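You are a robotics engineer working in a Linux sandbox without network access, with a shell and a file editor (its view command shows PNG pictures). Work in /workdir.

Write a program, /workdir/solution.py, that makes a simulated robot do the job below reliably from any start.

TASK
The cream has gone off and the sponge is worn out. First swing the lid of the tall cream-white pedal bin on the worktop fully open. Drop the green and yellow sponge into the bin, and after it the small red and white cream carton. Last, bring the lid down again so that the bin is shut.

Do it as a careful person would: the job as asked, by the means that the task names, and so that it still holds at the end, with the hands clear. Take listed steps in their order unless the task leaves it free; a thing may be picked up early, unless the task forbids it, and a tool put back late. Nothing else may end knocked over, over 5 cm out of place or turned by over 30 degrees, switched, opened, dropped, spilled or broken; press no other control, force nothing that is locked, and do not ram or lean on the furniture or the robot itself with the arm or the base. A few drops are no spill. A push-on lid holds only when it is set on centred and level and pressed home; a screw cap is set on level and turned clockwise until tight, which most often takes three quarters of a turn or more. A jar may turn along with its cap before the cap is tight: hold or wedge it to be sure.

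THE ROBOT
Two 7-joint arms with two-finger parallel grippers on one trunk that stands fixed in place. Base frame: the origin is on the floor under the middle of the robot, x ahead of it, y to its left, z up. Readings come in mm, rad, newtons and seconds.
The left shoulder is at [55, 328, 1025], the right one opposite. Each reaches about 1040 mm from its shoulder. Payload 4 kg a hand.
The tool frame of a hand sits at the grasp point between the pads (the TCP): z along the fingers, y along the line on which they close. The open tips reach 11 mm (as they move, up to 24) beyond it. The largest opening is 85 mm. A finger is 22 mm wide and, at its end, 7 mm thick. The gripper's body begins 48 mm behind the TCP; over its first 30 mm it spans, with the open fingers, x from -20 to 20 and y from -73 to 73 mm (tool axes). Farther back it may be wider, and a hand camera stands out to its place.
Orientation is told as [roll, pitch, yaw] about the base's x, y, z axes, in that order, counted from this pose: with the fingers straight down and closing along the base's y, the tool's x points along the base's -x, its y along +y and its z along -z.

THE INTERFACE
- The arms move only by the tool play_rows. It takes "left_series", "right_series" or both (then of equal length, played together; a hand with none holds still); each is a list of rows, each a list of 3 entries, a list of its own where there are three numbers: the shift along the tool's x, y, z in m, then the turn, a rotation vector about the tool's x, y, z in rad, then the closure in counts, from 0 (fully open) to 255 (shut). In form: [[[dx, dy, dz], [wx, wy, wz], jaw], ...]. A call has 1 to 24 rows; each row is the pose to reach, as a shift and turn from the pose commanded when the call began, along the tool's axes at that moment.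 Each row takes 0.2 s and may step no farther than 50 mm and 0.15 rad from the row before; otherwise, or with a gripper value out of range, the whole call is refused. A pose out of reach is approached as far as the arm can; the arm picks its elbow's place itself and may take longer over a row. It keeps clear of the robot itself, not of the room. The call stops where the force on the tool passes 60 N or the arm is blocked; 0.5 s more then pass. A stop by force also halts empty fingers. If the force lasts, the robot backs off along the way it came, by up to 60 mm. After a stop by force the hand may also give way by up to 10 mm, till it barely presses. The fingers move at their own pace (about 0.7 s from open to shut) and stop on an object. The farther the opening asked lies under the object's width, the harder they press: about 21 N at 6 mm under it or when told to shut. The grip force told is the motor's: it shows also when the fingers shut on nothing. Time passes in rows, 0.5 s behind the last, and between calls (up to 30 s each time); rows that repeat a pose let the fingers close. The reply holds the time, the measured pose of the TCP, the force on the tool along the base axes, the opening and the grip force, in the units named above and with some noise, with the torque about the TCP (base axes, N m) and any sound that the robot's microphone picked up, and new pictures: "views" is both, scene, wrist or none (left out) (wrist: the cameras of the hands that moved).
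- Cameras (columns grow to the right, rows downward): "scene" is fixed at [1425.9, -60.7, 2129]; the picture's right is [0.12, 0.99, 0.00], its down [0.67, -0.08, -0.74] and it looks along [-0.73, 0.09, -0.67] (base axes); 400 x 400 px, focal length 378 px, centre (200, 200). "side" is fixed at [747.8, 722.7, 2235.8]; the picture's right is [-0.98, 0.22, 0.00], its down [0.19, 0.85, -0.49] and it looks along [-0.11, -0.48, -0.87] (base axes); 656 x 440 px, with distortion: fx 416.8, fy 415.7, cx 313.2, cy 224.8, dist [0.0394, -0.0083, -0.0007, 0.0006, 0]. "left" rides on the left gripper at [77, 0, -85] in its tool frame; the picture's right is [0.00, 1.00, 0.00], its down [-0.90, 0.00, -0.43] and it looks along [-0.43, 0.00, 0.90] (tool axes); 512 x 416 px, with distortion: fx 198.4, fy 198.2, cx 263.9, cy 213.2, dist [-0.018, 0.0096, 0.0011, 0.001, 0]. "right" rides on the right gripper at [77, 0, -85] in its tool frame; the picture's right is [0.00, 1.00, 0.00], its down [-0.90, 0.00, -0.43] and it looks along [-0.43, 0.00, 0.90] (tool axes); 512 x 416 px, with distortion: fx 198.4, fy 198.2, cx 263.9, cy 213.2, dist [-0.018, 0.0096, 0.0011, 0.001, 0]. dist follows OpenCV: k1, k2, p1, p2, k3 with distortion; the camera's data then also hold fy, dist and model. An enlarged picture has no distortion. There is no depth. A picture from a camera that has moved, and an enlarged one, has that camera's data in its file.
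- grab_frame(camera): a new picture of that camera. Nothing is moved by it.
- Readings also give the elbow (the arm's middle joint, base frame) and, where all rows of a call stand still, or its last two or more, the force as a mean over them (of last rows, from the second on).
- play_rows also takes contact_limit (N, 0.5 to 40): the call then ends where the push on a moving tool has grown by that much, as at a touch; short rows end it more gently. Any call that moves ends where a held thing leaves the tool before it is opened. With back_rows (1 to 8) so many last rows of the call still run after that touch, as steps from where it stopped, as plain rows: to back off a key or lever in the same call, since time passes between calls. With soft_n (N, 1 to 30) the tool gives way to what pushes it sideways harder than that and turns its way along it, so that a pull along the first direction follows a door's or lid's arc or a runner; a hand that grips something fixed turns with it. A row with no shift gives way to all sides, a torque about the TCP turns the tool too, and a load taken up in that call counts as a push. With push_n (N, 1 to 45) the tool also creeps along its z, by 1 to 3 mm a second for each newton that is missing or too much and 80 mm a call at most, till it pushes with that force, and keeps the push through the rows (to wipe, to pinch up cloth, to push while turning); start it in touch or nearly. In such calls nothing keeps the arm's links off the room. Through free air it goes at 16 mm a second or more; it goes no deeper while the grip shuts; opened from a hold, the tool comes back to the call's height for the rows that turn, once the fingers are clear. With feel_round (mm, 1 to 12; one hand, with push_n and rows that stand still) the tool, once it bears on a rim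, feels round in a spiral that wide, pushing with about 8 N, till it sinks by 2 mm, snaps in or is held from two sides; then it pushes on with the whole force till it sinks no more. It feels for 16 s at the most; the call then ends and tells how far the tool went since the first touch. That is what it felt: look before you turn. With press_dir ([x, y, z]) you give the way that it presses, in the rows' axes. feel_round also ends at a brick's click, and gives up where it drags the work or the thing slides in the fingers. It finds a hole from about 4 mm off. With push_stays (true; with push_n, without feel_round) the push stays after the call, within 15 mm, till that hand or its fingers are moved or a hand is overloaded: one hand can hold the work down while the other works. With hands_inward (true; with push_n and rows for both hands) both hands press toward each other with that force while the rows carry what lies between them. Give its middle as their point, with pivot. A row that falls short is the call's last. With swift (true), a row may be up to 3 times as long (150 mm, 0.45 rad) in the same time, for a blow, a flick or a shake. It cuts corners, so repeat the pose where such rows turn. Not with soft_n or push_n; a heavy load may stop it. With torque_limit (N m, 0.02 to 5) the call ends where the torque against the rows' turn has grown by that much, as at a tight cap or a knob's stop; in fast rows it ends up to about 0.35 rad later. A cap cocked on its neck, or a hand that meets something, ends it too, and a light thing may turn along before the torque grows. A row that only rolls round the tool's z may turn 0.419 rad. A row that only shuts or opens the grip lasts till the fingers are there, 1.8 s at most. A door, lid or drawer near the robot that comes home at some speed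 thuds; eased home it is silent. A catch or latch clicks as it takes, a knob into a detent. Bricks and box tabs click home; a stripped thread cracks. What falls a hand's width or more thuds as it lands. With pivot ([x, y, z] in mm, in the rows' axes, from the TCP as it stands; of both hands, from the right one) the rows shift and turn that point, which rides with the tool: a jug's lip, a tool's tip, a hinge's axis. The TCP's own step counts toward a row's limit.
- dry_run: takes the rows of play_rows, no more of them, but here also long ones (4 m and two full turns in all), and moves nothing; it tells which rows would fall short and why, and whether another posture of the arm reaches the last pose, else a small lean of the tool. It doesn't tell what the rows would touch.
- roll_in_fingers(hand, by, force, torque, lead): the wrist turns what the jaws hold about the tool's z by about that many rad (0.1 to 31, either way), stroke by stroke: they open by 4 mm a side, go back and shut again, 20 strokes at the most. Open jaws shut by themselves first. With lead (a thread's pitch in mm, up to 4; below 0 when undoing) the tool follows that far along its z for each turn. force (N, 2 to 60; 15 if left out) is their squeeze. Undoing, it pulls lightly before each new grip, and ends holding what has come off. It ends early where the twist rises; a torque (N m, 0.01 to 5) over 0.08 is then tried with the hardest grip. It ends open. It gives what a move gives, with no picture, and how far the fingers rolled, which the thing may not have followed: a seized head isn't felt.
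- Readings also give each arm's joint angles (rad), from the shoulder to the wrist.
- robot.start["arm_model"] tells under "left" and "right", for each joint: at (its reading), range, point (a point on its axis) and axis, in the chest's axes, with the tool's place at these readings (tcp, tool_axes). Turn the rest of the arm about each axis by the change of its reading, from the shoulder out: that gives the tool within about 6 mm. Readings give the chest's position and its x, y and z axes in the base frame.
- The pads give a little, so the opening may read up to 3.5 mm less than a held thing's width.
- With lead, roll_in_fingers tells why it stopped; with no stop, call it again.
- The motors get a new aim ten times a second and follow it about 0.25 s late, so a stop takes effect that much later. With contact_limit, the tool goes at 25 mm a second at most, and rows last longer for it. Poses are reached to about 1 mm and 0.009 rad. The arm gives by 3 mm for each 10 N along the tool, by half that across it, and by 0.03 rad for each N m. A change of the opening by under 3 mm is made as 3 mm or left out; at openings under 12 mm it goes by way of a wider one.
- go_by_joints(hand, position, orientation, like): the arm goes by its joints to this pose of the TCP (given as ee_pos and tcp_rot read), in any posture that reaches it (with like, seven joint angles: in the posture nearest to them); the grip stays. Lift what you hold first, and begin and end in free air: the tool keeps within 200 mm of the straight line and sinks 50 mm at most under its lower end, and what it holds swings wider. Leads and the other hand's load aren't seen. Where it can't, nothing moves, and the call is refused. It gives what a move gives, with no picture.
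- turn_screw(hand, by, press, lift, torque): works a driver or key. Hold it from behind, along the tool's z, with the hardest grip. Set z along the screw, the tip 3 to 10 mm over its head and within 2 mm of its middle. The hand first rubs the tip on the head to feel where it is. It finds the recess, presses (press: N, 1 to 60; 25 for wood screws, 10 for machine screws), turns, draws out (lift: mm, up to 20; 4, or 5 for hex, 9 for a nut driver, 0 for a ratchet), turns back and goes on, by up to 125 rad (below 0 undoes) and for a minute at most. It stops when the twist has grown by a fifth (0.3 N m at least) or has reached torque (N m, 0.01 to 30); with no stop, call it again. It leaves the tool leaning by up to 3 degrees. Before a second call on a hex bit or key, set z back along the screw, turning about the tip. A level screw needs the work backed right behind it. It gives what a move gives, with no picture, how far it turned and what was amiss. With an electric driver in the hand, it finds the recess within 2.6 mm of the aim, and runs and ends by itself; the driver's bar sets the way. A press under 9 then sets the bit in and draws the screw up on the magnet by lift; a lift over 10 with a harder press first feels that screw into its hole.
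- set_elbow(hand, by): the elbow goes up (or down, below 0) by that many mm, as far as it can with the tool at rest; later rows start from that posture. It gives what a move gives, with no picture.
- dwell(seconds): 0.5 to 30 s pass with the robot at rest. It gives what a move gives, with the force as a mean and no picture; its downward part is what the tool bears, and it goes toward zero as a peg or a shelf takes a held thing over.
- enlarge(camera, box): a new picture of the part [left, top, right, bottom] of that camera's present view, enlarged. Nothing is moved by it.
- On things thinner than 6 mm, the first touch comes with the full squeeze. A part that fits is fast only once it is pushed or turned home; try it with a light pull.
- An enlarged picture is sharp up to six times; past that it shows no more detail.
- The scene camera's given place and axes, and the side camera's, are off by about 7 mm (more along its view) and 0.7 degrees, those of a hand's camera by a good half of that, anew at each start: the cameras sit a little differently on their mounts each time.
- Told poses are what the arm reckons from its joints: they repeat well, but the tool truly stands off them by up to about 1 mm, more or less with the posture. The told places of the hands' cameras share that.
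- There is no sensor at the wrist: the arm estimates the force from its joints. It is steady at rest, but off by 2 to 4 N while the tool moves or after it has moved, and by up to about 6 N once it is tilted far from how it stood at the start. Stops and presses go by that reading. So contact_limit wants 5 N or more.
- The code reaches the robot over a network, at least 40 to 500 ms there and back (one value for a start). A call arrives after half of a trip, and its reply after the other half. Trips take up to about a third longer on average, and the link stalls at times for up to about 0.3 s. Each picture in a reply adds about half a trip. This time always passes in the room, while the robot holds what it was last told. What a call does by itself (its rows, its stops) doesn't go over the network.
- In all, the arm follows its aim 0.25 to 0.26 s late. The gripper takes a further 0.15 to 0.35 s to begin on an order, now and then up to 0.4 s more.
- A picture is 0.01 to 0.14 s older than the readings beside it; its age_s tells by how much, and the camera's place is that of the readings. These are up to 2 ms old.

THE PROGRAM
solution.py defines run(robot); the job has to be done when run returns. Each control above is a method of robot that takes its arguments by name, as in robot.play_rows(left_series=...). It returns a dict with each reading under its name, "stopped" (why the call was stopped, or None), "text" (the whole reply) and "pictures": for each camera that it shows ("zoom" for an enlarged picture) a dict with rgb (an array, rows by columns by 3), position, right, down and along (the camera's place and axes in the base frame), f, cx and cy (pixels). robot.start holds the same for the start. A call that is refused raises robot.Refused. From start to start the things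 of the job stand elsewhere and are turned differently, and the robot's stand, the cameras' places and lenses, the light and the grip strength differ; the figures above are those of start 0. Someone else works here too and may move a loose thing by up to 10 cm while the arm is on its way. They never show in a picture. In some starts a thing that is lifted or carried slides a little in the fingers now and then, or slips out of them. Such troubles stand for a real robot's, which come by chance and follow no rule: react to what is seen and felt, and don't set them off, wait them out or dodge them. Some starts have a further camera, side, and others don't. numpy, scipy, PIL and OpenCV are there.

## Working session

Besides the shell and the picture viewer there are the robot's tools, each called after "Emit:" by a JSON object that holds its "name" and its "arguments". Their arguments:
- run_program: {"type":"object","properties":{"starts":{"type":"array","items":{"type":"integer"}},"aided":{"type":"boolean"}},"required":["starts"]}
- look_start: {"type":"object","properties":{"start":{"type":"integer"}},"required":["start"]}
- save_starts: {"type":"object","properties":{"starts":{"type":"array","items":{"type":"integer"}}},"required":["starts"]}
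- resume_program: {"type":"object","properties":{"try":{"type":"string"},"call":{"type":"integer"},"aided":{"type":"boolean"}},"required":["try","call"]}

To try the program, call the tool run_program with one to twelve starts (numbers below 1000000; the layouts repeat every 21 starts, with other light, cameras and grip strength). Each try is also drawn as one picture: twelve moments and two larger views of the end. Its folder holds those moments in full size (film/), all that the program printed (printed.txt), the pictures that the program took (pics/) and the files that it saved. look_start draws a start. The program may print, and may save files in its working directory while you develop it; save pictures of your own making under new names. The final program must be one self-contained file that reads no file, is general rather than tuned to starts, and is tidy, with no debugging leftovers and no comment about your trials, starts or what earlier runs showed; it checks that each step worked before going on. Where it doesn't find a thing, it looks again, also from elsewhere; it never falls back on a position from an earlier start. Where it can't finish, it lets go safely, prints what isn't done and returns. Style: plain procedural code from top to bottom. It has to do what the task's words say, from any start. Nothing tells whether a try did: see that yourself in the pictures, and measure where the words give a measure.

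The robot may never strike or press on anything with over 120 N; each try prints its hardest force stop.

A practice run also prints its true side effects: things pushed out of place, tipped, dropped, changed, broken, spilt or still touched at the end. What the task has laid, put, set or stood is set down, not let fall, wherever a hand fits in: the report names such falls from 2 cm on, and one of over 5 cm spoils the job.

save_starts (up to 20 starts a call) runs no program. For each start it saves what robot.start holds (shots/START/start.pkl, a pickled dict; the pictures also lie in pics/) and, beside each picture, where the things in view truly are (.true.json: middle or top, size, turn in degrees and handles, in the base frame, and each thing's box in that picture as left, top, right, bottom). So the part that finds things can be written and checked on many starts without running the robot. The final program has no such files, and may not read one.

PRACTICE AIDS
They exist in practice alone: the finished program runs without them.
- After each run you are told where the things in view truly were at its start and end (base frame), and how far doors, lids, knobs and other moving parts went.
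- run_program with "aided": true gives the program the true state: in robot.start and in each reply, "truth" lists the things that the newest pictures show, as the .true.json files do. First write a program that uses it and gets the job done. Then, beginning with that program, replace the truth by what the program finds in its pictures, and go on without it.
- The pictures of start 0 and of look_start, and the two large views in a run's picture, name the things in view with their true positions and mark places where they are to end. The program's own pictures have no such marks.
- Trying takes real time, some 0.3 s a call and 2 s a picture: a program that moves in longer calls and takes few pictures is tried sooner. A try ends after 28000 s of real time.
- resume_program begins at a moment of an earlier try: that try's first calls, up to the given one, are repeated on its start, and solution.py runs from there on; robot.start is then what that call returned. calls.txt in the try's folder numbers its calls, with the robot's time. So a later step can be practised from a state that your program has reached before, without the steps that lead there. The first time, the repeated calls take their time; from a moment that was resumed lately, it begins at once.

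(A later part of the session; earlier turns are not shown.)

Emit:
{"name": "run_program", "arguments": {"starts": [85,87,92,93,96,97,98,99,101,102,103,104], "aided": true}}

```text
start 85: the program ran to its end; ended at 245 s after 117 calls; force stops 0; side effects: none; picture: runs/016_start85/film.png
truly, at the start (base frame, mm): pedal bin lid middle [709.0, -145.0, 1263.0], turned to -0.0 degrees (shut 0.0, open 94.0); sponge middle [439.0, 258.0, 916.0]; pedal bin middle [710.0, -145.0, 1072.0], turned -94.0 degrees; single cream carton middle [414.0, -497.0, 966.0], turned -7.0 degrees; lid middle [414.0, -497.0, 1031.0], turned -7.0 degrees; pedal middle [560.0, -135.0, 939.0], turned to -0.0 degrees (shut 0.0, open 6.0); top left drawer unit drawer middle [627.0, 330.0, 779.0], slid to 0.0 (shut 0.0, open 475.0); teaspoon middle [675.0, 120.0, 907.0], turned -96.0 degrees; medium steel bowl middle [771.0, -432.0, 952.0], turned -90.0 degrees
truly, at the end (base frame, mm): pedal bin lid middle [708.0, -145.0, 1263.0], turned to -0.0 degrees (shut 0.0, open 94.0); sponge middle [683.0, -90.0, 946.0]; pedal bin middle [709.0, -145.0, 1072.0], turned -94.0 degrees; single cream carton middle [656.0, -155.0, 967.0], turned 30.0 degrees
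truly, parts that move: pedal bin lid turns from 0 (shut) to 94 (open) degrees: -0 at the start, -0 to 94 on the way, -0 at the end; pedal turns from 0 (shut) to 6 (open) degrees: -0 at the start, -0 to -0 on the way, -0 at the end; top left drawer unit drawer slides from 0 (shut) to 475 (open) mm: 0 at the start, 0 to 0 on the way, 0 at the end; back left ring key slides from 0 (shut) to 2 (open) mm: -0 at the start, -0 to -0 on the way, -0 at the end; front left ring key slides from 0 (shut) to 2 (open) mm: -0 at the start, -0 to -0 on the way, -0 at the end; hob power key slides from 0 (shut) to 2 (open) mm: -0 at the start, -0 to -0 on the way, -0 at the end; middle ring key slides from 0 (shut) to 2 (open) mm: -0 at the start, -0 to -0 on the way, -0 at the end; right ring key slides from 0 (shut) to 2 (open) mm: -0 at the start, -0 to -0 on the way, -0 at the end
The job is done.

start 87: the program ran to its end; ended at 294 s after 141 calls; force stops 0; side effects: none; picture: runs/016_start87/film.png
truly, at the start (base frame, mm): pedal bin lid middle [466.0, 516.0, 1263.0], turned to -0.0 degrees (shut 0.0, open 94.0); sponge middle [122.0, 757.0, 916.0]; pedal bin middle [465.0, 516.0, 1072.0], turned 50.0 degrees; single cream carton middle [750.0, 286.0, 966.0], turned -55.0 degrees; pedal middle [579.0, 419.0, 939.0], turned to -0.0 degrees (shut 0.0, open 6.0); lid middle [750.0, 286.0, 1031.0], turned -55.0 degrees
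truly, at the end (base frame, mm): pedal bin lid middle [465.0, 514.0, 1263.0], turned to -0.0 degrees (shut 0.0, open 94.0); sponge middle [514.0, 548.0, 940.0]; pedal bin middle [464.0, 515.0, 1072.0], turned 49.0 degrees; single cream carton middle [450.0, 459.0, 952.0], turned 14.0 degrees
truly, parts that move: pedal bin lid turns from 0 (shut) to 94 (open) degrees: -0 at the start, -0 to 94 on the way, -0 at the end; pedal turns from 0 (shut) to 6 (open) degrees: -0 at the start, -0 to -0 on the way, -0 at the end; top left drawer unit drawer slides from 0 (shut) to 475 (open) mm: 0 at the start, 0 to 0 on the way, 0 at the end; hob power key slides from 0 (shut) to 2 (open) mm: -0 at the start, -0 to -0 on the way, -0 at the end; back left ring key slides from 0 (shut) to 2 (open) mm: -0 at the start, -0 to -0 on the way, -0 at the end; front left ring key slides from 0 (shut) to 2 (open) mm: -0 at the start, -0 to -0 on the way, -0 at the end; second left drawer unit drawer slides from 0 (shut) to 475 (open) mm: 0 at the start, 0 to 0 on the way, 0 at the end; middle ring key slides from 0 (shut) to 2 (open) mm: -0 at the start, -0 to -0 on the way, -0 at the end
The job is done.

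start 92: the program ran to its end; ended at 231 s after 122 calls; force stops 0; side effects: none; picture: runs/016_start92/film.png
truly, at the start (base frame, mm): pedal bin lid middle [495.0, 561.0, 1263.0], turned to -0.0 degrees (shut 0.0, open 94.0); sponge middle [130.0, 554.0, 916.0]; pedal bin middle [496.0, 562.0, 1072.0], turned -43.0 degrees; single cream carton middle [704.0, 101.0, 966.0], turned 79.0 degrees; teaspoon middle [286.0, 739.0, 907.0], turned -51.0 degrees; wooden spoon middle [297.0, 820.0, 908.0], turned -41.0 degrees; pedal middle [393.0, 453.0, 939.0], turned to -0.0 degrees (shut 0.0, open 6.0); right ring key middle [402.0, 890.0, 903.0], slid to -0.0 (shut 0.0, open 2.0); middle ring key middle [374.0, 919.0, 903.0], slid to -0.0 (shut 0.0, open 2.0); front left ring key middle [346.0, 947.0, 903.0], slid to -0.0 (shut 0.0, open 2.0); top left drawer unit drawer middle [104.0, 854.0, 779.0], slid to 0.0 (shut 0.0, open 475.0); hob plus key middle [473.0, 820.0, 903.0], slid to -0.0 (shut 0.0, open 2.0); back left ring key middle [317.0, 975.0, 903.0], slid to -0.0 (shut 0.0, open 2.0); hob power key middle [275.0, 1018.0, 903.0], slid to -0.0 (shut 0.0, open 2.0)
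truly, at the end (base frame, mm): pedal bin lid middle [495.0, 561.0, 1263.0], turned to -0.0 degrees (shut 0.0, open 94.0); sponge middle [467.0, 628.0, 971.0]; pedal bin middle [496.0, 562.0, 1072.0], turned -43.0 degrees; single cream carton middle [487.0, 531.0, 952.0], turned 155.0 degrees; pedal middle [393.0, 453.0, 939.0], turned to -0.0 degrees (shut 0.0, open 6.0); lid middle [431.0, 563.0, 951.0], turned 154.0 degrees
truly, parts that move: pedal bin lid turns from 0 (shut) to 94 (open) degrees: -0 at the start, -0 to 94 on the way, -0 at the end; pedal turns from 0 (shut) to 6 (open) degrees: -0 at the start, -0 to -0 on the way, -0 at the end; right ring key slides from 0 (shut) to 2 (open) mm: -0 at the start, -0 to -0 on the way, -0 at the end; middle ring key slides from 0 (shut) to 2 (open) mm: -0 at the start, -0 to -0 on the way, -0 at the end; front left ring key slides from 0 (shut) to 2 (open) mm: -0 at the start, -0 to -0 on the way, -0 at the end; top left drawer unit drawer slides from 0 (shut) to 475 (open) mm: 0 at the start, 0 to 0 on the way, 0 at the end; hob plus key slides from 0 (shut) to 2 (open) mm: -0 at the start, -0 to -0 on the way, -0 at the end; back left ring key slides from 0 (shut) to 2 (open) mm: -0 at the start, -0 to -0 on the way, -0 at the end
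The job is done.

start 93: the program ran to its end; ended at 225 s after 122 calls; force stops 0; side effects: none; picture: runs/016_start93/film.png
truly, at the start (base frame, mm): pedal bin lid middle [572.0, -472.0, 1263.0], turned to -0.0 degrees (shut 0.0, open 94.0); sponge middle [768.0, -147.0, 916.0]; pedal bin middle [573.0, -472.0, 1072.0], turned -129.0 degrees; single cream carton middle [296.0, -536.0, 966.0], turned -132.0 degrees; lid middle [296.0, -536.0, 1031.0], turned -132.0 degrees; medium steel bowl middle [452.0, -780.0, 952.0], turned -135.0 degrees; vanilla batter middle [450.0, -784.0, 916.0]; pedal middle [457.0, -377.0, 939.0], turned to -0.0 degrees (shut 0.0, open 6.0)
truly, at the end (base frame, mm): pedal bin lid middle [572.0, -472.0, 1263.0], turned to -0.0 degrees (shut 0.0, open 94.0); sponge middle [565.0, -479.0, 940.0]; pedal bin middle [573.0, -472.0, 1072.0], turned -129.0 degrees; single cream carton middle [604.0, -410.0, 952.0], turned 153.0 degrees; pedal middle [457.0, -377.0, 939.0], turned to -0.0 degrees (shut 0.0, open 6.0); lid middle [548.0, -377.0, 951.0], turned 153.0 degrees
truly, parts that move: pedal bin lid turns from 0 (shut) to 94 (open) degrees: -0 at the start, -0 to 94 on the way, -0 at the end; pedal turns from 0 (shut) to 6 (open) degrees: -0 at the start, -0 to -0 on the way, -0 at the end; top left drawer unit drawer slides from 0 (shut) to 475 (open) mm: 0 at the start, 0 to 0 on the way, 0 at the end; front left ring key slides from 0 (shut) to 2 (open) mm: -0 at the start, -0 to -0 on the way, -0 at the end; middle ring key slides from 0 (shut) to 2 (open) mm: -0 at the start, -0 to -0 on the way, -0 at the end; back left ring key slides from 0 (shut) to 2 (open) mm: -0 at the start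, -0 to -0 on the way, -0 at the end; right ring key slides from 0 (shut) to 2 (open) mm: -0 at the start, -0 to -0 on the way, -0 at the end; hob power key slides from 0 (shut) to 2 (open) mm: -0 at the start, -0 to -0 on the way, -0 at the end
The job is done.

start 96: the program ran to its end; ended at 245 s after 129 calls; force stops 0; side effects: none; picture: runs/016_start96/film.png
truly, at the start (base frame, mm): pedal bin lid middle [666.0, 126.0, 1263.0], turned to -0.0 degrees (shut 0.0, open 94.0); sponge middle [647.0, 629.0, 916.0]; pedal bin middle [667.0, 126.0, 1072.0], turned -104.0 degrees; single cream carton middle [753.0, -395.0, 966.0], turned -174.0 degrees; pedal middle [522.0, 163.0, 939.0], turned to -0.0 degrees (shut 0.0, open 6.0); lid middle [753.0, -395.0, 1031.0], turned -174.0 degrees
truly, at the end (base frame, mm): pedal bin lid middle [666.0, 126.0, 1263.0], turned to -0.0 degrees (shut 0.0, open 94.0); sponge middle [723.0, 117.0, 940.0]; pedal bin middle [667.0, 126.0, 1072.0], turned -104.0 degrees; single cream carton middle [629.0, 134.0, 952.0], turned 45.0 degrees
truly, parts that move: pedal bin lid turns from 0 (shut) to 94 (open) degrees: -0 at the start, -0 to 94 on the way, -0 at the end; pedal turns from 0 (shut) to 6 (open) degrees: -0 at the start, -0 to -0 on the way, -0 at the end; top left drawer unit drawer slides from 0 (shut) to 475 (open) mm: 0 at the start, 0 to 0 on the way, 0 at the end; second left drawer unit drawer slides from 0 (shut) to 475 (open) mm: 0 at the start, 0 to 0 on the way, 0 at the end; hob power key slides from 0 (shut) to 2 (open) mm: -0 at the start, -0 to -0 on the way, -0 at the end; back left ring key slides from 0 (shut) to 2 (open) mm: -0 at the start, -0 to -0 on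 the way, -0 at the end; front left ring key slides from 0 (shut) to 2 (open) mm: -0 at the start, -0 to -0 on the way, -0 at the end; middle ring key slides from 0 (shut) to 2 (open) mm: -0 at the start, -0 to -0 on the way, -0 at the end
The job is done.

start 97: the program ran to its end; ended at 241 s after 135 calls; force stops 0; side effects: none; picture: runs/016_start97/film.png
truly, at the start (base frame, mm): pedal bin lid middle [700.0, 41.0, 1263.0], turned to -0.0 degrees (shut 0.0, open 94.0); sponge middle [657.0, 471.0, 916.0]; pedal bin middle [700.0, 40.0, 1072.0], turned -180.0 degrees; single cream carton middle [660.0, -288.0, 966.0], turned -9.0 degrees; lid middle [660.0, -288.0, 1031.0], turned -10.0 degrees; pedal middle [700.0, 190.0, 939.0], turned to -0.0 degrees (shut 0.0, open 6.0)
truly, at the end (base frame, mm): pedal bin lid middle [699.0, 41.0, 1263.0], turned to -0.0 degrees (shut 0.0, open 94.0); sponge middle [680.0, -19.0, 957.0]; pedal bin middle [699.0, 40.0, 1072.0], turned -180.0 degrees; single cream carton middle [659.0, 57.0, 952.0], turned -174.0 degrees
truly, parts that move: pedal bin lid turns from 0 (shut) to 94 (open) degrees: -0 at the start, -0 to 94 on the way, -0 at the end; pedal turns from 0 (shut) to 6 (open) degrees: -0 at the start, -0 to -0 on the way, -0 at the end; top left drawer unit drawer slides from 0 (shut) to 475 (open) mm: 0 at the start, 0 to 0 on the way, 0 at the end; back left ring key slides from 0 (shut) to 2 (open) mm: -0 at the start, -0 to -0 on the way, -0 at the end; front left ring key slides from 0 (shut) to 2 (open) mm: -0 at the start, -0 to -0 on the way, -0 at the end; hob power key slides from 0 (shut) to 2 (open) mm: -0 at the start, -0 to -0 on the way, -0 at the end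; middle ring key slides from 0 (shut) to 2 (open) mm: -0 at the start, -0 to -0 on the way, -0 at the end; right ring key slides from 0 (shut) to 2 (open) mm: -0 at the start, -0 to -0 on the way, -0 at the end
The job is done.

start 98: the program ran to its end; ended at 224 s after 112 calls; force stops 0; side effects: none; picture: runs/016_start98/film.png
truly, at the start (base frame, mm): pedal bin lid middle [686.0, 45.0, 1263.0], turned to -0.0 degrees (shut 0.0, open 94.0); sponge middle [753.0, 306.0, 916.0]; pedal bin middle [686.0, 46.0, 1072.0], turned -1.0 degrees; single cream carton middle [763.0, -402.0, 966.0], turned 72.0 degrees; lid middle [763.0, -402.0, 1031.0], turned 72.0 degrees; pedal middle [683.0, -104.0, 939.0], turned to -0.0 degrees (shut 0.0, open 6.0)
truly, at the end (base frame, mm): pedal bin lid middle [686.0, 45.0, 1263.0], turned to -0.0 degrees (shut 0.0, open 94.0); sponge middle [742.0, 90.0, 940.0]; pedal bin middle [686.0, 46.0, 1072.0], turned -1.0 degrees; single cream carton middle [659.0, 29.0, 952.0], turned 44.0 degrees
truly, parts that move: pedal bin lid turns from 0 (shut) to 94 (open) degrees: -0 at the start, -0 to 94 on the way, -0 at the end; pedal turns from 0 (shut) to 6 (open) degrees: -0 at the start, -0 to -0 on the way, -0 at the end; top left drawer unit drawer slides from 0 (shut) to 475 (open) mm: 0 at the start, 0 to 0 on the way, 0 at the end; back left ring key slides from 0 (shut) to 2 (open) mm: -0 at the start, -0 to -0 on the way, -0 at the end; front left ring key slides from 0 (shut) to 2 (open) mm: -0 at the start, -0 to -0 on the way, -0 at the end; hob power key slides from 0 (shut) to 2 (open) mm: -0 at the start, -0 to -0 on the way, -0 at the end; middle ring key slides from 0 (shut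) to 2 (open) mm: -0 at the start, -0 to -0 on the way, -0 at the end; right ring key slides from 0 (shut) to 2 (open) mm: -0 at the start, -0 to -0 on the way, -0 at the end
The job is done.

start 99: the program ran to its end; ended at 211 s after 113 calls; force stops 0; side effects: none; picture: runs/016_start99/film.png
truly, at the start (base frame, mm): pedal bin lid middle [655.0, -105.0, 1263.0], turned to -0.0 degrees (shut 0.0, open 94.0); sponge middle [643.0, 388.0, 916.0]; pedal bin middle [655.0, -106.0, 1072.0], turned 173.0 degrees; single cream carton middle [739.0, -487.0, 966.0], turned -179.0 degrees; lid middle [739.0, -487.0, 1031.0], turned -179.0 degrees
truly, at the end (base frame, mm): pedal bin lid middle [654.0, -104.0, 1263.0], turned to -0.0 degrees (shut 0.0, open 94.0); sponge middle [686.0, -154.0, 972.0]; pedal bin middle [654.0, -105.0, 1072.0], turned 173.0 degrees; single cream carton middle [670.0, -70.0, 952.0], turned 93.0 degrees
truly, parts that move: pedal bin lid turns from 0 (shut) to 94 (open) degrees: -0 at the start, -0 to 94 on the way, -0 at the end; pedal turns from 0 (shut) to 6 (open) degrees: -0 at the start, -0 to -0 on the way, -0 at the end; top left drawer unit drawer slides from 0 (shut) to 475 (open) mm: 0 at the start, 0 to 0 on the way, 0 at the end; back left ring key slides from 0 (shut) to 2 (open) mm: -0 at the start, -0 to -0 on the way, -0 at the end; hob power key slides from 0 (shut) to 2 (open) mm: -0 at the start, -0 to -0 on the way, -0 at the end; front left ring key slides from 0 (shut) to 2 (open) mm: -0 at the start, -0 to -0 on the way, -0 at the end; second left drawer unit drawer slides from 0 (shut) to 475 (open) mm: 0 at the start, 0 to 0 on the way, 0 at the end; middle ring key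 slides from 0 (shut) to 2 (open) mm: -0 at the start, -0 to -0 on the way, -0 at the end
The job is done.

start 101: the program ran to its end; ended at 190 s after 105 calls; force stops 0; side effects: none; picture: runs/016_start101/film.png
truly, at the start (base frame, mm): pedal bin lid middle [627.0, 74.0, 1263.0], turned to -0.0 degrees (shut 0.0, open 94.0); sponge middle [629.0, 473.0, 916.0]; pedal bin middle [627.0, 75.0, 1072.0], turned -18.0 degrees; single cream carton middle [550.0, -419.0, 966.0], turned 45.0 degrees; lid middle [550.0, -419.0, 1031.0], turned 45.0 degrees; pedal middle [579.0, -67.0, 939.0], turned to -0.0 degrees (shut 0.0, open 6.0)
truly, at the end (base frame, mm): pedal bin lid middle [626.0, 74.0, 1263.0], turned to -0.0 degrees (shut 0.0, open 94.0); sponge middle [645.0, 139.0, 971.0]; pedal bin middle [626.0, 75.0, 1072.0], turned -19.0 degrees; single cream carton middle [588.0, 72.0, 952.0], turned 92.0 degrees
truly, parts that move: pedal bin lid turns from 0 (shut) to 94 (open) degrees: -0 at the start, -0 to 94 on the way, -0 at the end; pedal turns from 0 (shut) to 6 (open) degrees: -0 at the start, -0 to -0 on the way, -0 at the end; top left drawer unit drawer slides from 0 (shut) to 475 (open) mm: 0 at the start, 0 to 0 on the way, 0 at the end; hob power key slides from 0 (shut) to 2 (open) mm: -0 at the start, -0 to -0 on the way, -0 at the end; back left ring key slides from 0 (shut) to 2 (open) mm: -0 at the start, -0 to -0 on the way, -0 at the end; front left ring key slides from 0 (shut) to 2 (open) mm: -0 at the start, -0 to -0 on the way, -0 at the end; middle ring key slides from 0 (shut) to 2 (open) mm: -0 at the start, -0 to -0 on the way, -0 at the end; second left drawer unit drawer slides from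 0 (shut) to 475 (open) mm: 0 at the start, 0 to 0 on the way, 0 at the end
The job is done.

start 102: the program ran to its end; ended at 243 s after 121 calls; force stops 0; side effects: none; picture: runs/016_start102/film.png
truly, at the start (base frame, mm): pedal bin lid middle [750.0, 41.0, 1263.0], turned to -0.0 degrees (shut 0.0, open 94.0); sponge middle [641.0, 265.0, 916.0]; pedal bin middle [750.0, 40.0, 1072.0], turned -180.0 degrees; single cream carton middle [598.0, -285.0, 966.0], turned -177.0 degrees; lid middle [598.0, -285.0, 1031.0], turned -177.0 degrees; pedal middle [750.0, 190.0, 939.0], turned to -0.0 degrees (shut 0.0, open 6.0)
truly, at the end (base frame, mm): pedal bin lid middle [749.0, 41.0, 1263.0], turned to -0.0 degrees (shut 0.0, open 94.0); sponge middle [802.0, 10.0, 940.0]; pedal bin middle [749.0, 40.0, 1072.0], turned -180.0 degrees; single cream carton middle [717.0, 80.0, 957.0], turned -89.0 degrees
truly, parts that move: pedal bin lid turns from 0 (shut) to 94 (open) degrees: -0 at the start, -0 to 94 on the way, -0 at the end; pedal turns from 0 (shut) to 6 (open) degrees: -0 at the start, -0 to -0 on the way, -0 at the end; top left drawer unit drawer slides from 0 (shut) to 475 (open) mm: 0 at the start, 0 to 0 on the way, 0 at the end; hob minus key slides from 0 (shut) to 2 (open) mm: -0 at the start, -0 to -0 on the way, -0 at the end; right ring key slides from 0 (shut) to 2 (open) mm: -0 at the start, -0 to -0 on the way, -0 at the end; hob plus key slides from 0 (shut) to 2 (open) mm: -0 at the start, -0 to -0 on the way, -0 at the end; middle ring key slides from 0 (shut) to 2 (open) mm: -0 at the start, -0 to -0 on the way, -0 at the end; front left ring key slides from 0 (shut) to 2 (open) mm: -0 at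 the start, -0 to -0 on the way, -0 at the end
The job is done.

start 103: the program ran to its end; ended at 198 s after 109 calls; force stops 0; side effects: none; picture: runs/016_start103/film.png
truly, at the start (base frame, mm): pedal bin lid middle [664.0, 11.0, 1263.0], turned to -0.0 degrees (shut 0.0, open 94.0); sponge middle [604.0, 335.0, 916.0]; pedal bin middle [664.0, 12.0, 1072.0], turned -3.0 degrees; single cream carton middle [622.0, -236.0, 966.0], turned 109.0 degrees; lid middle [622.0, -236.0, 1031.0], turned 109.0 degrees; pedal middle [656.0, -138.0, 939.0], turned to -0.0 degrees (shut 0.0, open 6.0)
truly, at the end (base frame, mm): pedal bin lid middle [662.0, 11.0, 1263.0], turned to -0.0 degrees (shut 0.0, open 94.0); sponge middle [660.0, 15.0, 973.0]; pedal bin middle [662.0, 12.0, 1072.0], turned -3.0 degrees; single cream carton middle [620.0, 37.0, 952.0], turned 74.0 degrees
truly, parts that move: pedal bin lid turns from 0 (shut) to 94 (open) degrees: -0 at the start, -0 to 94 on the way, -0 at the end; pedal turns from 0 (shut) to 6 (open) degrees: -0 at the start, -0 to -0 on the way, -0 at the end; top left drawer unit drawer slides from 0 (shut) to 475 (open) mm: 0 at the start, 0 to 0 on the way, 0 at the end; middle ring key slides from 0 (shut) to 2 (open) mm: -0 at the start, -0 to -0 on the way, -0 at the end; right ring key slides from 0 (shut) to 2 (open) mm: -0 at the start, -0 to -0 on the way, -0 at the end; front left ring key slides from 0 (shut) to 2 (open) mm: -0 at the start, -0 to -0 on the way, -0 at the end; hob minus key slides from 0 (shut) to 2 (open) mm: -0 at the start, -0 to -0 on the way, -0 at the end; back left ring key slides from 0 (shut) to 2 (open) mm: -0 at the start, -0 to -0 on the way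, -0 at the end
The job is done.

start 104: the program ran to its end; ended at 222 s after 123 calls; force stops 0; side effects: none; picture: runs/016_start104/film.png
truly, at the start (base frame, mm): pedal bin lid middle [654.0, 114.0, 1263.0], turned to -0.0 degrees (shut 0.0, open 94.0); sponge middle [734.0, 416.0, 916.0]; pedal bin middle [654.0, 113.0, 1072.0], turned -175.0 degrees; single cream carton middle [823.0, -251.0, 966.0], turned 22.0 degrees; pedal middle [642.0, 263.0, 939.0], turned to -0.0 degrees (shut 0.0, open 6.0)
truly, at the end (base frame, mm): pedal bin lid middle [653.0, 114.0, 1263.0], turned to -0.0 degrees (shut 0.0, open 94.0); sponge middle [720.0, 130.0, 945.0]; pedal bin middle [654.0, 113.0, 1072.0], turned -175.0 degrees; single cream carton middle [609.0, 103.0, 952.0], turned -85.0 degrees
truly, parts that move: pedal bin lid turns from 0 (shut) to 94 (open) degrees: -0 at the start, -0 to 94 on the way, -0 at the end; pedal turns from 0 (shut) to 6 (open) degrees: -0 at the start, -0 to -0 on the way, -0 at the end; hob plus key slides from 0 (shut) to 2 (open) mm: -0 at the start, -0 to -0 on the way, -0 at the end; hob minus key slides from 0 (shut) to 2 (open) mm: -0 at the start, -0 to -0 on the way, -0 at the end; right ring key slides from 0 (shut) to 2 (open) mm: -0 at the start, -0 to -0 on the way, -0 at the end; middle ring key slides from 0 (shut) to 2 (open) mm: -0 at the start, -0 to -0 on the way, -0 at the end; front left ring key slides from 0 (shut) to 2 (open) mm: -0 at the start, -0 to -0 on the way, -0 at the end; top left drawer unit drawer slides from 0 (shut) to 475 (open) mm: 0 at the start, 0 to 0 on the way, 0 at the end
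The job is done.
```

```bash
cd /workdir/dev && cat build.sh && ls && N=8 python3 lg.py '016_*' | head -120
```

```text
cd /workdir/dev
cat p0_head.py p1_kin.py p2_move.py p3_plan.py p4_see.py p5_things.py p6_job.py > core.py
if [ "$1" = spy ]; then cat core.py spy.py aid.py $2 > ../solution.py; else grep -v 'DEBUG\.' core.py > ../solution.py; fi
python3 -m pyflakes ../solution.py 2>/dev/null; wc -l ../solution.py
aid.py
aided_solution.py
base.py
build.sh
cases
core.py
e1.py
f0.txt
f1.txt
fake.py
kin.py
lg.py
log.txt
m_aided.py
m_drop.py
off.py
old
p0_head.py
p1_kin.py
p2_move.py
p3_plan.py
p4_see.py
p5_things.py
p6_job.py
res.py
sab.py
spy.py
t1.py
t2.py
t3.py
t4.py
t5.py
t6.py
t7.py
t8.py
v1.py
v2.py
v3.py
v4.py
v5.py
v6.py
v7.py
v8.py
vis.py
w1.py
w10.py
w2.py
w3.py
w4.py
w5.py
w6.py
w7.py
w8.py
w9.py
x1.py
x2.py
x3.py
y1.py
y10.py
y11.py
y12.py
y13.py
y2.py
y3.py
y4.py
y5.py
y6.py
y7.py
y8.py
y9.py
016_start85 t 223.8 mg=67 sh=0.74 tab=1/0/0 pl=sr,gl,gr,sr mv=0.99 lid=94.0,0.0 sp=.97,.99,.99,.36,.83,.81 err=0/2,-7/3 in=315,1112
      67.5 go_by_joints right -> False want [-0.63 -0.14 -0.24 2.04 1.5 -1.46 0.34] got [-0.23 -0.38 -0.09 1.75 0.48 0.31 0.12] cpu0
      192.8 go_by_joints right -> False want [-0.7 0.66 -1.46 0.75 -0.12 0.67 0.56] got [-0.58 0.49 -0.79 0.74 -0.89 0.81 0.86] cpu0
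016_start87 t 287.2 mg=50 sh=0.68 tab=0/0/0 pl=sl,gl,gl,sl mv=1.02 lid=94.0,0.0 sp=.82,.96,.97,.67,.87,.91 err=5/5,5/-3 in=9528,20,968
      61.9 go_by_joints left -> False want [-1.93 -0.77 -1.67 1.1 0.72 1.35 0.27] got [ 0.63 0.45 -0.03 1.13 1.58 1.96 -0.01] cpu0
      80.0 go_by_joints left -> False want [-2.06 -0.71 -1.71 0.8 0.7 1.47 0.48] got [ 0.64 0.48 -0.02 0.81 1.69 1.94 0.29] cpu0
      87.0 go_by_joints left -> False want [-2.12 -0.27 -2.18 1.15 1.74 1.29 1.17] got [-1.06 0.01 -1.39 1.03 1.78 1.55 0.89] cpu0
      218.9 shows_in_bin -> False {area:20.80} cpu0
016_start92 t 218.7 mg=36 sh=0.7 tab=1/3/0 pl=sl,gl,gl,sl mv=1.05 lid=94.0,0.0 sp=.88,1,1,.77,.97,.95 err=-2/1,-6/-2 in=4525,8,783
      64.2 go_by_joints left -> False want [ 0.54 -1.08 1.24 2.02 2.58 -1.22 -0.06] got [ 0.17 -0.69 0.41 1.74 0.85 0.39 -0.01] cpu0
      65.8 go_by_joints left -> False want [ 0.64 -1.02 1.26 1.7 2.58 -1.39 -0.2 ] got [ 0.44 -0.73 0.68 1.63 0.85 0.39 0.17] cpu0
      174.3 shows_in_bin -> False {area:8.53} cpu0
016_start93 t 217.3 mg=53 sh=0.8 tab=5/0/0 pl=sr,gr,gr,sr,sr mv=1.02 lid=94.0,0.0 sp=.94,.96,1,.88,.90,.82 err=-3/-1,-4/5 in=8019,1279
      59.0 go_by_joints right -> False want [ 0.79 -1.11 1.22 2.01 2.61 -1.11 -0.1 ] got [ 0.25 -0.7 0.4 1.74 0.84 0.43 -0.01] cpu0
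      60.5 go_by_joints right -> False want [ 0.87 -1.02 1.2 1.78 2.59 -1.21 -0.21] got [ 0.52 -0.58 0.62 1.47 0.79 0.48 0.13] cpu0
      62.1 go_by_joints right -> False want [ 1.05 -0.87 1.21 1.51 2.54 -1.22 -0.33] got [ 0.84 -0.53 0.97 1.32 0.76 0.42 0.24] cpu0
      171.2 foresee -> None strain [0.] spare 0.58 jump 0.16 gap -34 cpu0
      217.3 go_by_joints right -> False want [ 0. -0.5 0. 1.6 0. 1.2 0. ] got [ 0.12 -0.57 0.91 1.93 1.48 -0.81 -0.05] cpu0
016_start96 t 233.8 mg=67 sh=0.76 tab=-2/-4/0 pl=sr,gl,gr,sr mv=0.99 lid=94.0,0.0 sp=.89,1,1,.79,.94,.91 err=3/3,5/-3 in=8200,35,6
      154.1 shows_in_bin -> False {area:35.04} cpu0
      161.9 shows_in_bin -> False {area:6.52} cpu0
      161.9 look_into_bin -> False cpu0
      165.1 spot [scene right left side] -> None cpu1
      170.4 spot [right] -> None cpu0
      175.6 spot [left] -> None cpu0
      181.4 spot [right] -> None cpu1
      189.7 spot [right] -> None cpu0
     ... 11 odd lines
016_start97 t 233.0 mg=55 sh=0.71 tab=-2/3/0 pl=sr,gl,gr,sr mv=0.99 lid=94.0,0.0 sp=.93,.96,.99,.89,.95,.98 err=-4/0,-3/1 in=9928,70,140
      152.6 shows_in_bin -> False {area:70.26} cpu0
      163.0 shows_in_bin -> False {area:140.50} cpu0
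      163.0 look_into_bin -> False cpu1
      166.1 spot [scene right left side] -> None cpu2
      171.3 spot [right] -> None cpu0
      176.1 spot [left] -> None cpu0
      181.7 spot [left] -> None cpu1
      188.2 spot [right] -> None cpu0
     ... 11 odd lines
016_start98 t 214.8 mg=63 sh=0.76 tab=-1/3/0 pl=sl,gl,gr,sl mv=0.99 lid=94.0,0.0 sp=.85,.99,1,.78,.92,.88 err=-4/4,1/-3 in=10629,0,870
      171.0 shows_in_bin -> False {area:0.00} cpu0
016_start99 t 202.7 mg=51 sh=0.73 tab=1/4/0 pl=sr,gl,gr,sr mv=0.99 lid=94.0,0.0 sp=.95,1,1,.79,.96,.92 err=3/1,0/1 in=4467,1324
016_start101 t 181.7 mg=63 sh=0.67 tab=4/2/0 pl=sl,gl,gr,sl mv=0.99 lid=94.0,0.0 sp=.89,1,1,.86,.98,.95 err=2/-5,-6/-1 in=8808,733
016_start102 t 234.8 mg=58 sh=0.76 tab=0/2/0 pl=sr,gl,gr,sr mv=1.02 lid=94.0,0.0 sp=.81,.97,.97,.92,.41,.67 err=1/2,-4/-2 in=0,6706,0,2693
      135.1 shows_in_bin -> False {area:0.00} cpu0
      177.8 shows_in_bin -> False {area:0.00} cpu0
016_start103 t 189.2 mg=72 sh=0.75 tab=2/-1/0 pl=sl,gl,gr,sl mv=0.99 lid=94.0,0.0 sp=.92,1,1,.93,.97,.97 err=4/0,-3/-1 in=1747,838
016_start104 t 211.8 mg=51 sh=0.74 tab=-1/1/0 pl=sl,gl,gr,sl mv=0.98 lid=94.0,0.0 sp=.88,1,1,.82,.92,.94 err=3/2,2/-2 in=8749,0,1516
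      153.2 shows_in_bin -> False {area:0.00} cpu0
      180.2 go_by_joints left -> False want [-2.03 -0.5 -2.06 0.48 0.2 0.93 -0.49] got [-1.78 0.03 -1.4 0.77 0.28 1.13 -0.21] cpu0
```

```bash
cd /workdir/dev && bash build.sh && wc /workdir/solution.py && sed -n 1,420p /workdir/solution.py
```

```text
1509 ../solution.py
 1509  9123 68406 /workdir/solution.py
"""Open the pedal bin by its tab, drop in the sponge and then the cream carton, and shut it.

Lengths are in mm and angles in rad, in the base frame unless said otherwise. A pose is a
position and a matrix whose columns are the tool's axes.
"""
import itertools

import cv2
import numpy as np
from scipy.ndimage import map_coordinates
from scipy.spatial.transform import Rotation

HANDS = ("left", "right")
UP = np.array([0.0, 0.0, 1.0])
TOOL_DOWN = np.diag([-1.0, 1.0, -1.0])

WORKTOP = 900.0
OVER_CLUTTER = WORKTOP + 125  # only the bin stands much higher than this
ROOMY = 55.0  # clearance wanted for moves by the joints

BIN_RADIUS = 124.0
BIN_RIM = WORKTOP + 345
HINGE_Z = BIN_RIM + 4
HINGE_OFFSET = 125.0  # behind the bin's axis
LID_OPEN = np.radians(94)
TAB_REACH = 147.0  # from the middle of the lid
TAB_HALF_WIDTH = 37.0
FORK_PLAY = np.radians(1.8)  # by which the lid lags behind the fingers that lift it

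FULL_OPENING = 85.0
TIP_REACH = 23.0  # of nearly shut fingers, beyond the TCP
CAMERA_PLACE = np.array([77.0, 0.0, -85.0])  # in the tool frame
FIXED_MOUNT_ERROR = [4.5, 4.5, 8, 0.008, 0.008, 0.008]  # shift and turn, in the camera's axes
HAND_MOUNT_ERROR = [2.5, 2.5, 3, 0.0045, 0.0045, 0.0045]

ARM = {}  # kinematic model of each arm
NOW = {}  # latest readings
JAW = {}  # closure last ordered for each hand
MOUNT = {}  # correction found for each camera's mount
WORLD = {}  # the bin's place, how far off that may be, and the lid's angle
RNG = np.random.default_rng(0)


# ---------------------------------------------------------------- geometry

def unit(v):
    v = np.asarray(v, float)
    return v / np.linalg.norm(v, axis=-1, keepdims=True)


def heading(angle):
    return np.stack([np.cos(angle), np.sin(angle), np.zeros_like(angle)], -1)


def azimuth(v):
    return np.arctan2(v[..., 1], v[..., 0])


def wrap(angle, period=2 * np.pi):
    return (angle + period / 2) % period - period / 2


def turn(vector):
    return Rotation.from_rotvec(vector).as_matrix()


def turn_vector(matrix):
    return Rotation.from_matrix(matrix).as_rotvec()


def tool_axes(z, x):
    """Tool axes with the fingers along z and the camera on the side of x."""
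    z = unit(z)
    x = unit(x - z * np.dot(x, z))
    return np.column_stack([x, np.cross(z, x), z])


def steps_through(poses, step, step_turn):
    """Poses at even steps along the straight moves from the first pose through the others."""
    out = []
    for (p0, r0), (p1, r1) in zip(poses, poses[1:]):
        w = turn_vector(r0.T @ r1)
        n = int(max(np.linalg.norm(p1 - p0) / step, np.linalg.norm(w) / step_turn)) + 1
        share = np.arange(1, n + 1)[:, None] / n
        out += zip(p0 + share * (p1 - p0), r0 @ turn(share * w))
    return out


def lid_frame(place, angle):
    """Middle of the lid and its axes (to the tab, along the hinge, out of the dome).

    The bin's place is (x, y, heading of its front). The angle may be an array.
    """
    front = heading(place[2])
    cos, sin = np.cos(angle)[..., None], np.sin(angle)[..., None]
    radial, normal = front * cos + UP * sin, UP * cos - front * sin
    hinge = np.array([place[0], place[1], HINGE_Z]) - HINGE_OFFSET * front
    return hinge + HINGE_OFFSET * radial, np.stack([radial, np.cross(normal, radial), normal], -1)


# ---------------------------------------------------------------- the arms

def load_arms(start):
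    chest, axes = np.array(start["chest position"]), np.array(start["chest axes"]).T
    for hand, model in start["arm_model"].items():
        joint_axes = unit(np.array(model["axis"]) @ axes.T)
        points = np.array(model["point"] + [model["tcp"]]) @ axes.T + chest
        cross = np.array([np.cross(np.eye(3), a) for a in joint_axes])
        ARM[hand] = {
            "at": np.array(model["at"]), "range": np.array(model["range"]).T, "axes": joint_axes,
            "foot": points[0], "shoulder": points[1], "links": np.diff(points, axis=0),
            "cross": cross, "cross2": cross @ cross,
            "tool": Rotation.from_matrix(axes @ np.array(model["tool_axes"]).T).as_matrix()}


def forward(hand, q):
    """For rows of joint angles: TCP, tool axes, a point on each joint and each joint's axis."""
    arm = ARM[hand]
    change = (np.atleast_2d(q) - arm["at"])[..., None, None]
    turns = np.eye(3) + np.sin(change) * arm["cross"] + (1 - np.cos(change)) * arm["cross2"]
    r = np.tile(np.eye(3), (len(turns), 1, 1))
    p = np.tile(arm["foot"], (len(turns), 1))
    points, axes = [], []
    for j in range(7):
        points.append(p)
        axes.append(r @ arm["axes"][j])
        r = r @ turns[:, j]
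        p = p + r @ arm["links"][j]
    return p, r @ arm["tool"], np.stack(points, 1), np.stack(axes, 1)


def solve(hand, q, p, r, rounds, spare=0.0):
    """Least joint motion from each row of q toward its pose, and whether it gets there."""
    low, high = ARM[hand]["range"]
    for k in range(rounds + 1):
        at_p, at_r, points, axes = forward(hand, q)
        error = np.hstack([(p - at_p) / 400, turn_vector(r @ at_r.transpose(0, 2, 1))])
        if k == rounds:
            return q, np.linalg.norm(error, axis=1) < 0.004
        jacobian = np.concatenate([np.cross(axes, at_p[:, None] - points) / 400, axes], 2)
        square = jacobian.transpose(0, 2, 1) @ jacobian + 5e-4 * np.eye(6)
        change = (jacobian @ np.linalg.solve(square, error[..., None]))[..., 0]
        change /= np.maximum(1, np.abs(change).max(1, keepdims=True) / 0.5)
        q = np.clip(q + change, low + spare, high - spare)


def postures(hand, poses, tries):
    """Various postures that reach the poses, each with the number of its pose."""
    p, r = (np.array(part) for part in zip(*poses))
    wrist = p - 310 * r[:, :, 2]
    near = np.flatnonzero(np.linalg.norm(wrist - ARM[hand]["shoulder"], axis=1) < 730)
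    if not len(near):
        return np.zeros((0, 7)), near
    which = np.repeat(near, tries)
    seeds = joints(hand) + RNG.normal(0, 1, (len(which), 7)) * [0.9, 0.7, 1.2, 0.4, 1.5, 1.0, 1.8]
    seeds[::tries] = joints(hand)
    q, reached = solve(hand, np.clip(seeds, *ARM[hand]["range"]), p[which], r[which], 30, 0.15)
    return q[reached], which[reached]


def follow(hand, q, paths):
    """Joints along each path of poses as the arm itself would take them, and their strain."""
    low, high = ARM[hand]["range"]
    trail, fine = [q], np.ones(len(q), bool)
    for p, r in zip(paths[0].swapaxes(0, 1), paths[1].swapaxes(0, 1)):
        q, reached = solve(hand, q, p, r, 3)
        trail.append(q)
        fine &= reached
    trail = np.stack(trail, 1)
    spare = np.minimum(trail - low, high - trail).min(2)
    jump = np.abs(np.diff(trail, axis=1)).max(axis=(1, 2))
    fine &= (spare.min(1) >= np.minimum(0.08, spare[:, 0])) & (jump < 0.5)
    strain = 24 * np.maximum(0, 0.55 - spare.min(1)) ** 2 + 6 * np.maximum(0, jump - 0.2)
    return trail, np.where(fine, strain, np.inf)


def stack_paths(paths):
    """Paths of poses as two arrays, the short ones padded with their last pose."""
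    n = max(map(len, paths))
    padded = [path + path[-1:] * (n - len(path)) for path in paths]
    return tuple(np.array([[pose[k] for pose in path] for path in padded]) for k in (0, 1))


# ---------------------------------------------------------------- clearance

def arm_balls(hand, q, opening=None):
    """Balls that cover the arm: 0-4 upper arm, 5-8 forearm, 9-10 wrist, the last 4 fingers."""
    p, r, points, _ = forward(hand, q)
    shoulder, elbow, wrist = points[:, 1], points[:, 3], points[:, 5]
    arm = [shoulder + (elbow - shoulder) * k / 4 for k in range(5)]
    arm += [elbow + (wrist - elbow) * k / 4 for k in range(1, 5)]
    y = (opening or NOW[hand + "_gripper_width"]) / 2
    on_tool = np.array([
        [0, 0, -240, 52], [0, 0, -175, 50], [0, 0, -120, 44], [0, 0, -75, 28],
        [82, -32, -97, 26], [82, 32, -97, 26], [0, -30 - y / 2, -62, 24], [0, 30 + y / 2, -62, 24],
        [0, -y - 12, -28, 16], [0, y + 12, -28, 16], [0, -y - 3, 0, 12], [0, y + 3, 0, 12]])
    centres = np.concatenate([np.stack(arm, 1), p[:, None] + on_tool[:, :3] @ r.swapaxes(1, 2)], 1)
    return centres, np.concatenate([[68, 58, 55, 58, 68, 56, 50, 52, 60], on_tool[:, 3]])


def box_gap(offsets, half):
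    out = np.abs(offsets) - half
    return np.linalg.norm(np.maximum(out, 0), axis=-1) + np.minimum(out.max(-1), 0)


def drum_gap(offsets, radius, bottom, top):
    flat = np.stack([np.hypot(offsets[..., 0], offsets[..., 1]),
                     offsets[..., 2] - (top + bottom) / 2], -1)
    return box_gap(flat, [radius, (top - bottom) / 2])


def bin_gap(points, angle):
    """Distance of rows of points from the bin, with its lid at one angle or one for each row."""
    place = WORLD["bin"]
    body = (points - [place[0], place[1], 0]) @ lid_frame(place, 0.0)[1]
    middle, axes = lid_frame(place, np.broadcast_to(angle, len(points)))
    lid = (points - middle[:, None]) @ axes
    return np.minimum.reduce([
        drum_gap(body, BIN_RADIUS + 2, WORKTOP, BIN_RIM),
        box_gap(body - [145, 0, WORKTOP + 25], [28, 42, 25]),
        drum_gap(lid, BIN_RADIUS, -4, 14), drum_gap(lid, 100, 0, 32),
        box_gap(lid - [130, 0, 2], [TAB_REACH - 130, 40, 3])])


def clearance(hand, q, angle=None, opening=None, low=False, at_tab=False, load=None):
    """Least gap between the arm and anything else, for each row of joint angles.

    low: the hand may come down to the worktop. at_tab: its fingers may touch the lid.
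    load: balls (tool frame) that cover what the hand holds.
    """
    centres, radii = arm_balls(hand, q, opening)
    floor = centres[..., 2] - radii - OVER_CLUTTER
    if low:
        floor[:, 11:] += OVER_CLUTTER - WORKTOP - 10
    gaps = [floor[:, 4:-4 if low else None] + 15]
    to_bin = bin_gap(centres, WORLD["lid"] if angle is None else angle) - radii - WORLD["doubt"]
    gaps.append(to_bin[:, :-4] + 10 if at_tab else to_bin)
    gaps.append(drum_gap(centres - [-50, 0, 0], 35, 700, 1500) - radii)
    gaps.append(box_gap(centres - [-45, 0, 1550], [100, 110, 70]) - radii)
    gaps.append(drum_gap(centres[:, 4:] - ARM[hand]["shoulder"], 55, -300, 50) - radii[4:])
    own = np.linalg.norm(centres[:, 10:, None] - centres[:, None, 1:4], axis=-1)
    gaps.append((own - radii[1:4]).min(-1) - radii[10:])
    other, other_radii = arm_balls(other_hand(hand), joints(other_hand(hand)))
    for centre, radius in zip(other[0], other_radii):
        gaps.append(np.linalg.norm(centres - centre, axis=-1) - radii - radius - 15)
    if load is not None:
        p, r, _, _ = forward(hand, q)
        held = p[:, None] + load[:, :3] @ r.swapaxes(1, 2)
        gaps.append(bin_gap(held, WORLD["lid"]) - load[:, 3])
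        if not low:
            gaps.append(held[..., 2] - load[:, 3] - OVER_CLUTTER + 15)
    return np.min([gap.min(1) for gap in gaps], axis=0)


def crowding(hand, trails, need, angles=None, **how):
    """Cost of passing close to things along each trail of joints; endless under `need`."""
    n, m = trails.shape[:2]
    if not n:
        return np.zeros(0)
    angle = None if angles is None else np.tile(angles, n)
    gap = clearance(hand, trails.reshape(-1, 7), angle, **how).reshape(n, m).min(1)
    return np.where(gap >= need, np.maximum(0, need + 35 - gap) / 25, np.inf)


def elbow_rise(hand, q):
    """Height of the elbow over the line from shoulder to wrist. Joint moves keep it positive."""
    points = forward(hand, q)[2]
    upper, line = points[:, 3] - points[:, 1], unit(points[:, 5] - points[:, 1])
    return upper[:, 2] - line[:, 2] * (upper * line).sum(1)


def effort(hand, q):
    """Cost of going to each posture by the joints."""
    rise = elbow_rise(hand, q)
    cost = 0.25 * np.linalg.norm(q - joints(hand), axis=1) + np.maximum(0, 50 - rise) / 60
    return np.where(rise > 5, cost, np.inf)


def repetition(hand, q, tried):
    """Cost of each posture for being like one that has already failed."""
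    return sum(3 * (np.abs(q - other).max(1) < 0.6) for used, other in tried if used == hand)


def ways_out(hand, q, **how):
    """A posture and those that straight moves of the tool reach from it, with their costs."""
    p, r = pose_of(hand, q)
    ways = [d for d in itertools.product((-1, 0, 1), repeat=3) if any(d)]
    ways = unit(ways + [-r[:, 2], (ARM[hand]["shoulder"] - p) * [1, 1, 0]])
    shifts = np.vstack([ways * far for far in (40, 90, 150, 230, 320)])
    paths = stack_paths([[(p + shift * k / 10, r) for k in range(1, 11)] for shift in shifts])
    trails, cost = follow(hand, np.tile(q, (len(shifts), 1)), paths)
    gaps = clearance(hand, trails.reshape(-1, 7), **how).reshape(len(shifts), -1)
    cost += 0.3 + np.linalg.norm(shifts, axis=1) / 200 + np.maximum(0, 100 - gaps[:, -1]) / 40
    cost[(gaps.min(1) < np.minimum(gaps[:, 0] - 2, 25)) | (gaps[:, -1] < ROOMY)] = np.inf
    return np.vstack([q, trails[:, -1]]), np.append(max(0, ROOMY - gaps[0, 0]) / 3, cost)


def joint_distance(a, b):
    return np.linalg.norm((a - b) * [1.5, 1.5, 1.0, 1.2, 0.7, 0.7, 0.4], axis=-1)


def free_stretch(a, b, is_free):
    """The postures on the joint move from a to b, up to the first that is not free."""
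    line = np.linspace(a, b, int(joint_distance(a, b) / 0.04) + 2)
    free = is_free(line)
    return line if free.all() else line[:free.argmin()]


def is_open(a, b, is_free):
    stretch = free_stretch(a, b, is_free)
    return len(stretch) > 0 and np.allclose(stretch[-1], b)


def grow_trees(hand, firsts, lasts, is_free):
    """Corners of a way from one set of postures to another, by two random trees, or None."""
    trees = [[[q] for q in firsts], [[q] for q in lasts]]  # each entry: the way from a root
    for k in range(1200):
        target = firsts[0] + (lasts[0] - firsts[0]) * RNG.random()
        target += RNG.normal(0, RNG.uniform(0.2, 1.2), 7)
        target = np.clip(target, *(ARM[hand]["range"] + [[0.3], [-0.3]]))
        for second, tree in enumerate(trees[::1 if k % 2 else -1]):
            way = tree[joint_distance(np.array([way[-1] for way in tree]), target).argmin()]
            stretch = free_stretch(way[-1], target, is_free)
            if len(stretch) < 4:
                break
            tree.append(way + [stretch[-1]])
            if second and np.allclose(stretch[-1], target):
                return trees[0][-1] + trees[1][-1][-2::-1]
            target = stretch[-1]
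    return None


def pull_tight(way, is_free):
    """Shorten a way in joint space by dropping corners or drawing them in."""
    for _ in range(4):
        for k in range(len(way) - 2, 0, -1):
            before, corner, after = way[k - 1:k + 2]
            if is_open(before, after, is_free):
                del way[k]
                continue
            for share in (0.6, 0.3, 0.15):
                q = corner + share * ((before + after) / 2 - corner)
                if is_open(before, q, is_free) and is_open(q, after, is_free):
                    way[k] = q
                    break
    return way


def find_route(hand, goal, barred, **how):
    """Corners of a free way in joint space, or None. It passes none of the barred postures.

    From or to a cramped posture, it begins or ends a straight move of the tool away from it.
    """
    ends = np.array([joints(hand), goal])
    end_gaps, end_rises = clearance(hand, ends, **how), elbow_rise(hand, ends)

    def is_free(q):
        away = np.abs(q[:, None] - ends).max(-1)
        need = np.minimum(ROOMY - 10, (end_gaps - 3 + 50 * away).min(1))
        rise = np.minimum(0, (end_rises - 15 + 40 * away).min(1))
        free = (clearance(hand, q, **how) >= need) & (elbow_rise(hand, q) >= rise)
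        for posture in barred:
            free &= np.abs(q - posture).max(1) > 0.2
        return free

    sets = []
    for end in ends:
        q, cost = ways_out(hand, end, **how)
        cost[~is_free(q)] = np.inf
        best = [k for k in np.argsort(cost)[:25] if cost[k] < cost.min() + 2]
        if not best:
            return None
        sets.append((q[best], cost[best]))
    (firsts, first_cost), (lasts, last_cost) = sets
    cost = first_cost[:, None] + last_cost + joint_distance(firsts[:, None], lasts)
    for a, b in zip(*np.unravel_index(np.argsort(cost, axis=None)[:80], cost.shape)):
        if is_open(firsts[a], lasts[b], is_free):
            return [firsts[a], lasts[b]]
    way = grow_trees(hand, firsts, lasts, is_free)
    return way and pull_tight(way, is_free)


def foresee(hand, poses, need, angles=None, **how):
    """Posture in which the arm would end if it went through these poses now, or None."""
    trail, cost = follow(hand, joints(hand)[None], stack_paths([poses]))
    cost += crowding(hand, trail[:, 1:], need, angles, **how)
    return trail[0, -1] if cost[0] < np.inf else None


# ---------------------------------------------------------------- moving

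def note(reply):
    NOW.update(reply)
    return reply


def other_hand(hand):
    return HANDS[hand == "left"]


def joints(hand):
    return np.array(NOW[hand + "_joint angles"])


def tool_pose(hand):
    r = Rotation.from_euler("xyz", NOW[hand + "_tcp_rot"]).as_matrix() @ TOOL_DOWN
    return np.array(NOW[hand + "_ee_pos"]), r


def set_opening(robot, hand, opening):
    """Open or shut the fingers and return the opening they reach."""
    JAW[hand] = int(round(255 * (1 - opening / FULL_OPENING)))
    note(robot.play_rows(**{hand + "_series": [[[0, 0, 0], [0, 0, 0], JAW[hand]]]}))
    return NOW[hand + "_gripper_width"]


def holds(hand):
    """Whether the fingers press on something. They are never told to shut on each other."""
    return NOW[hand + "_gripper_force"] > 2
```

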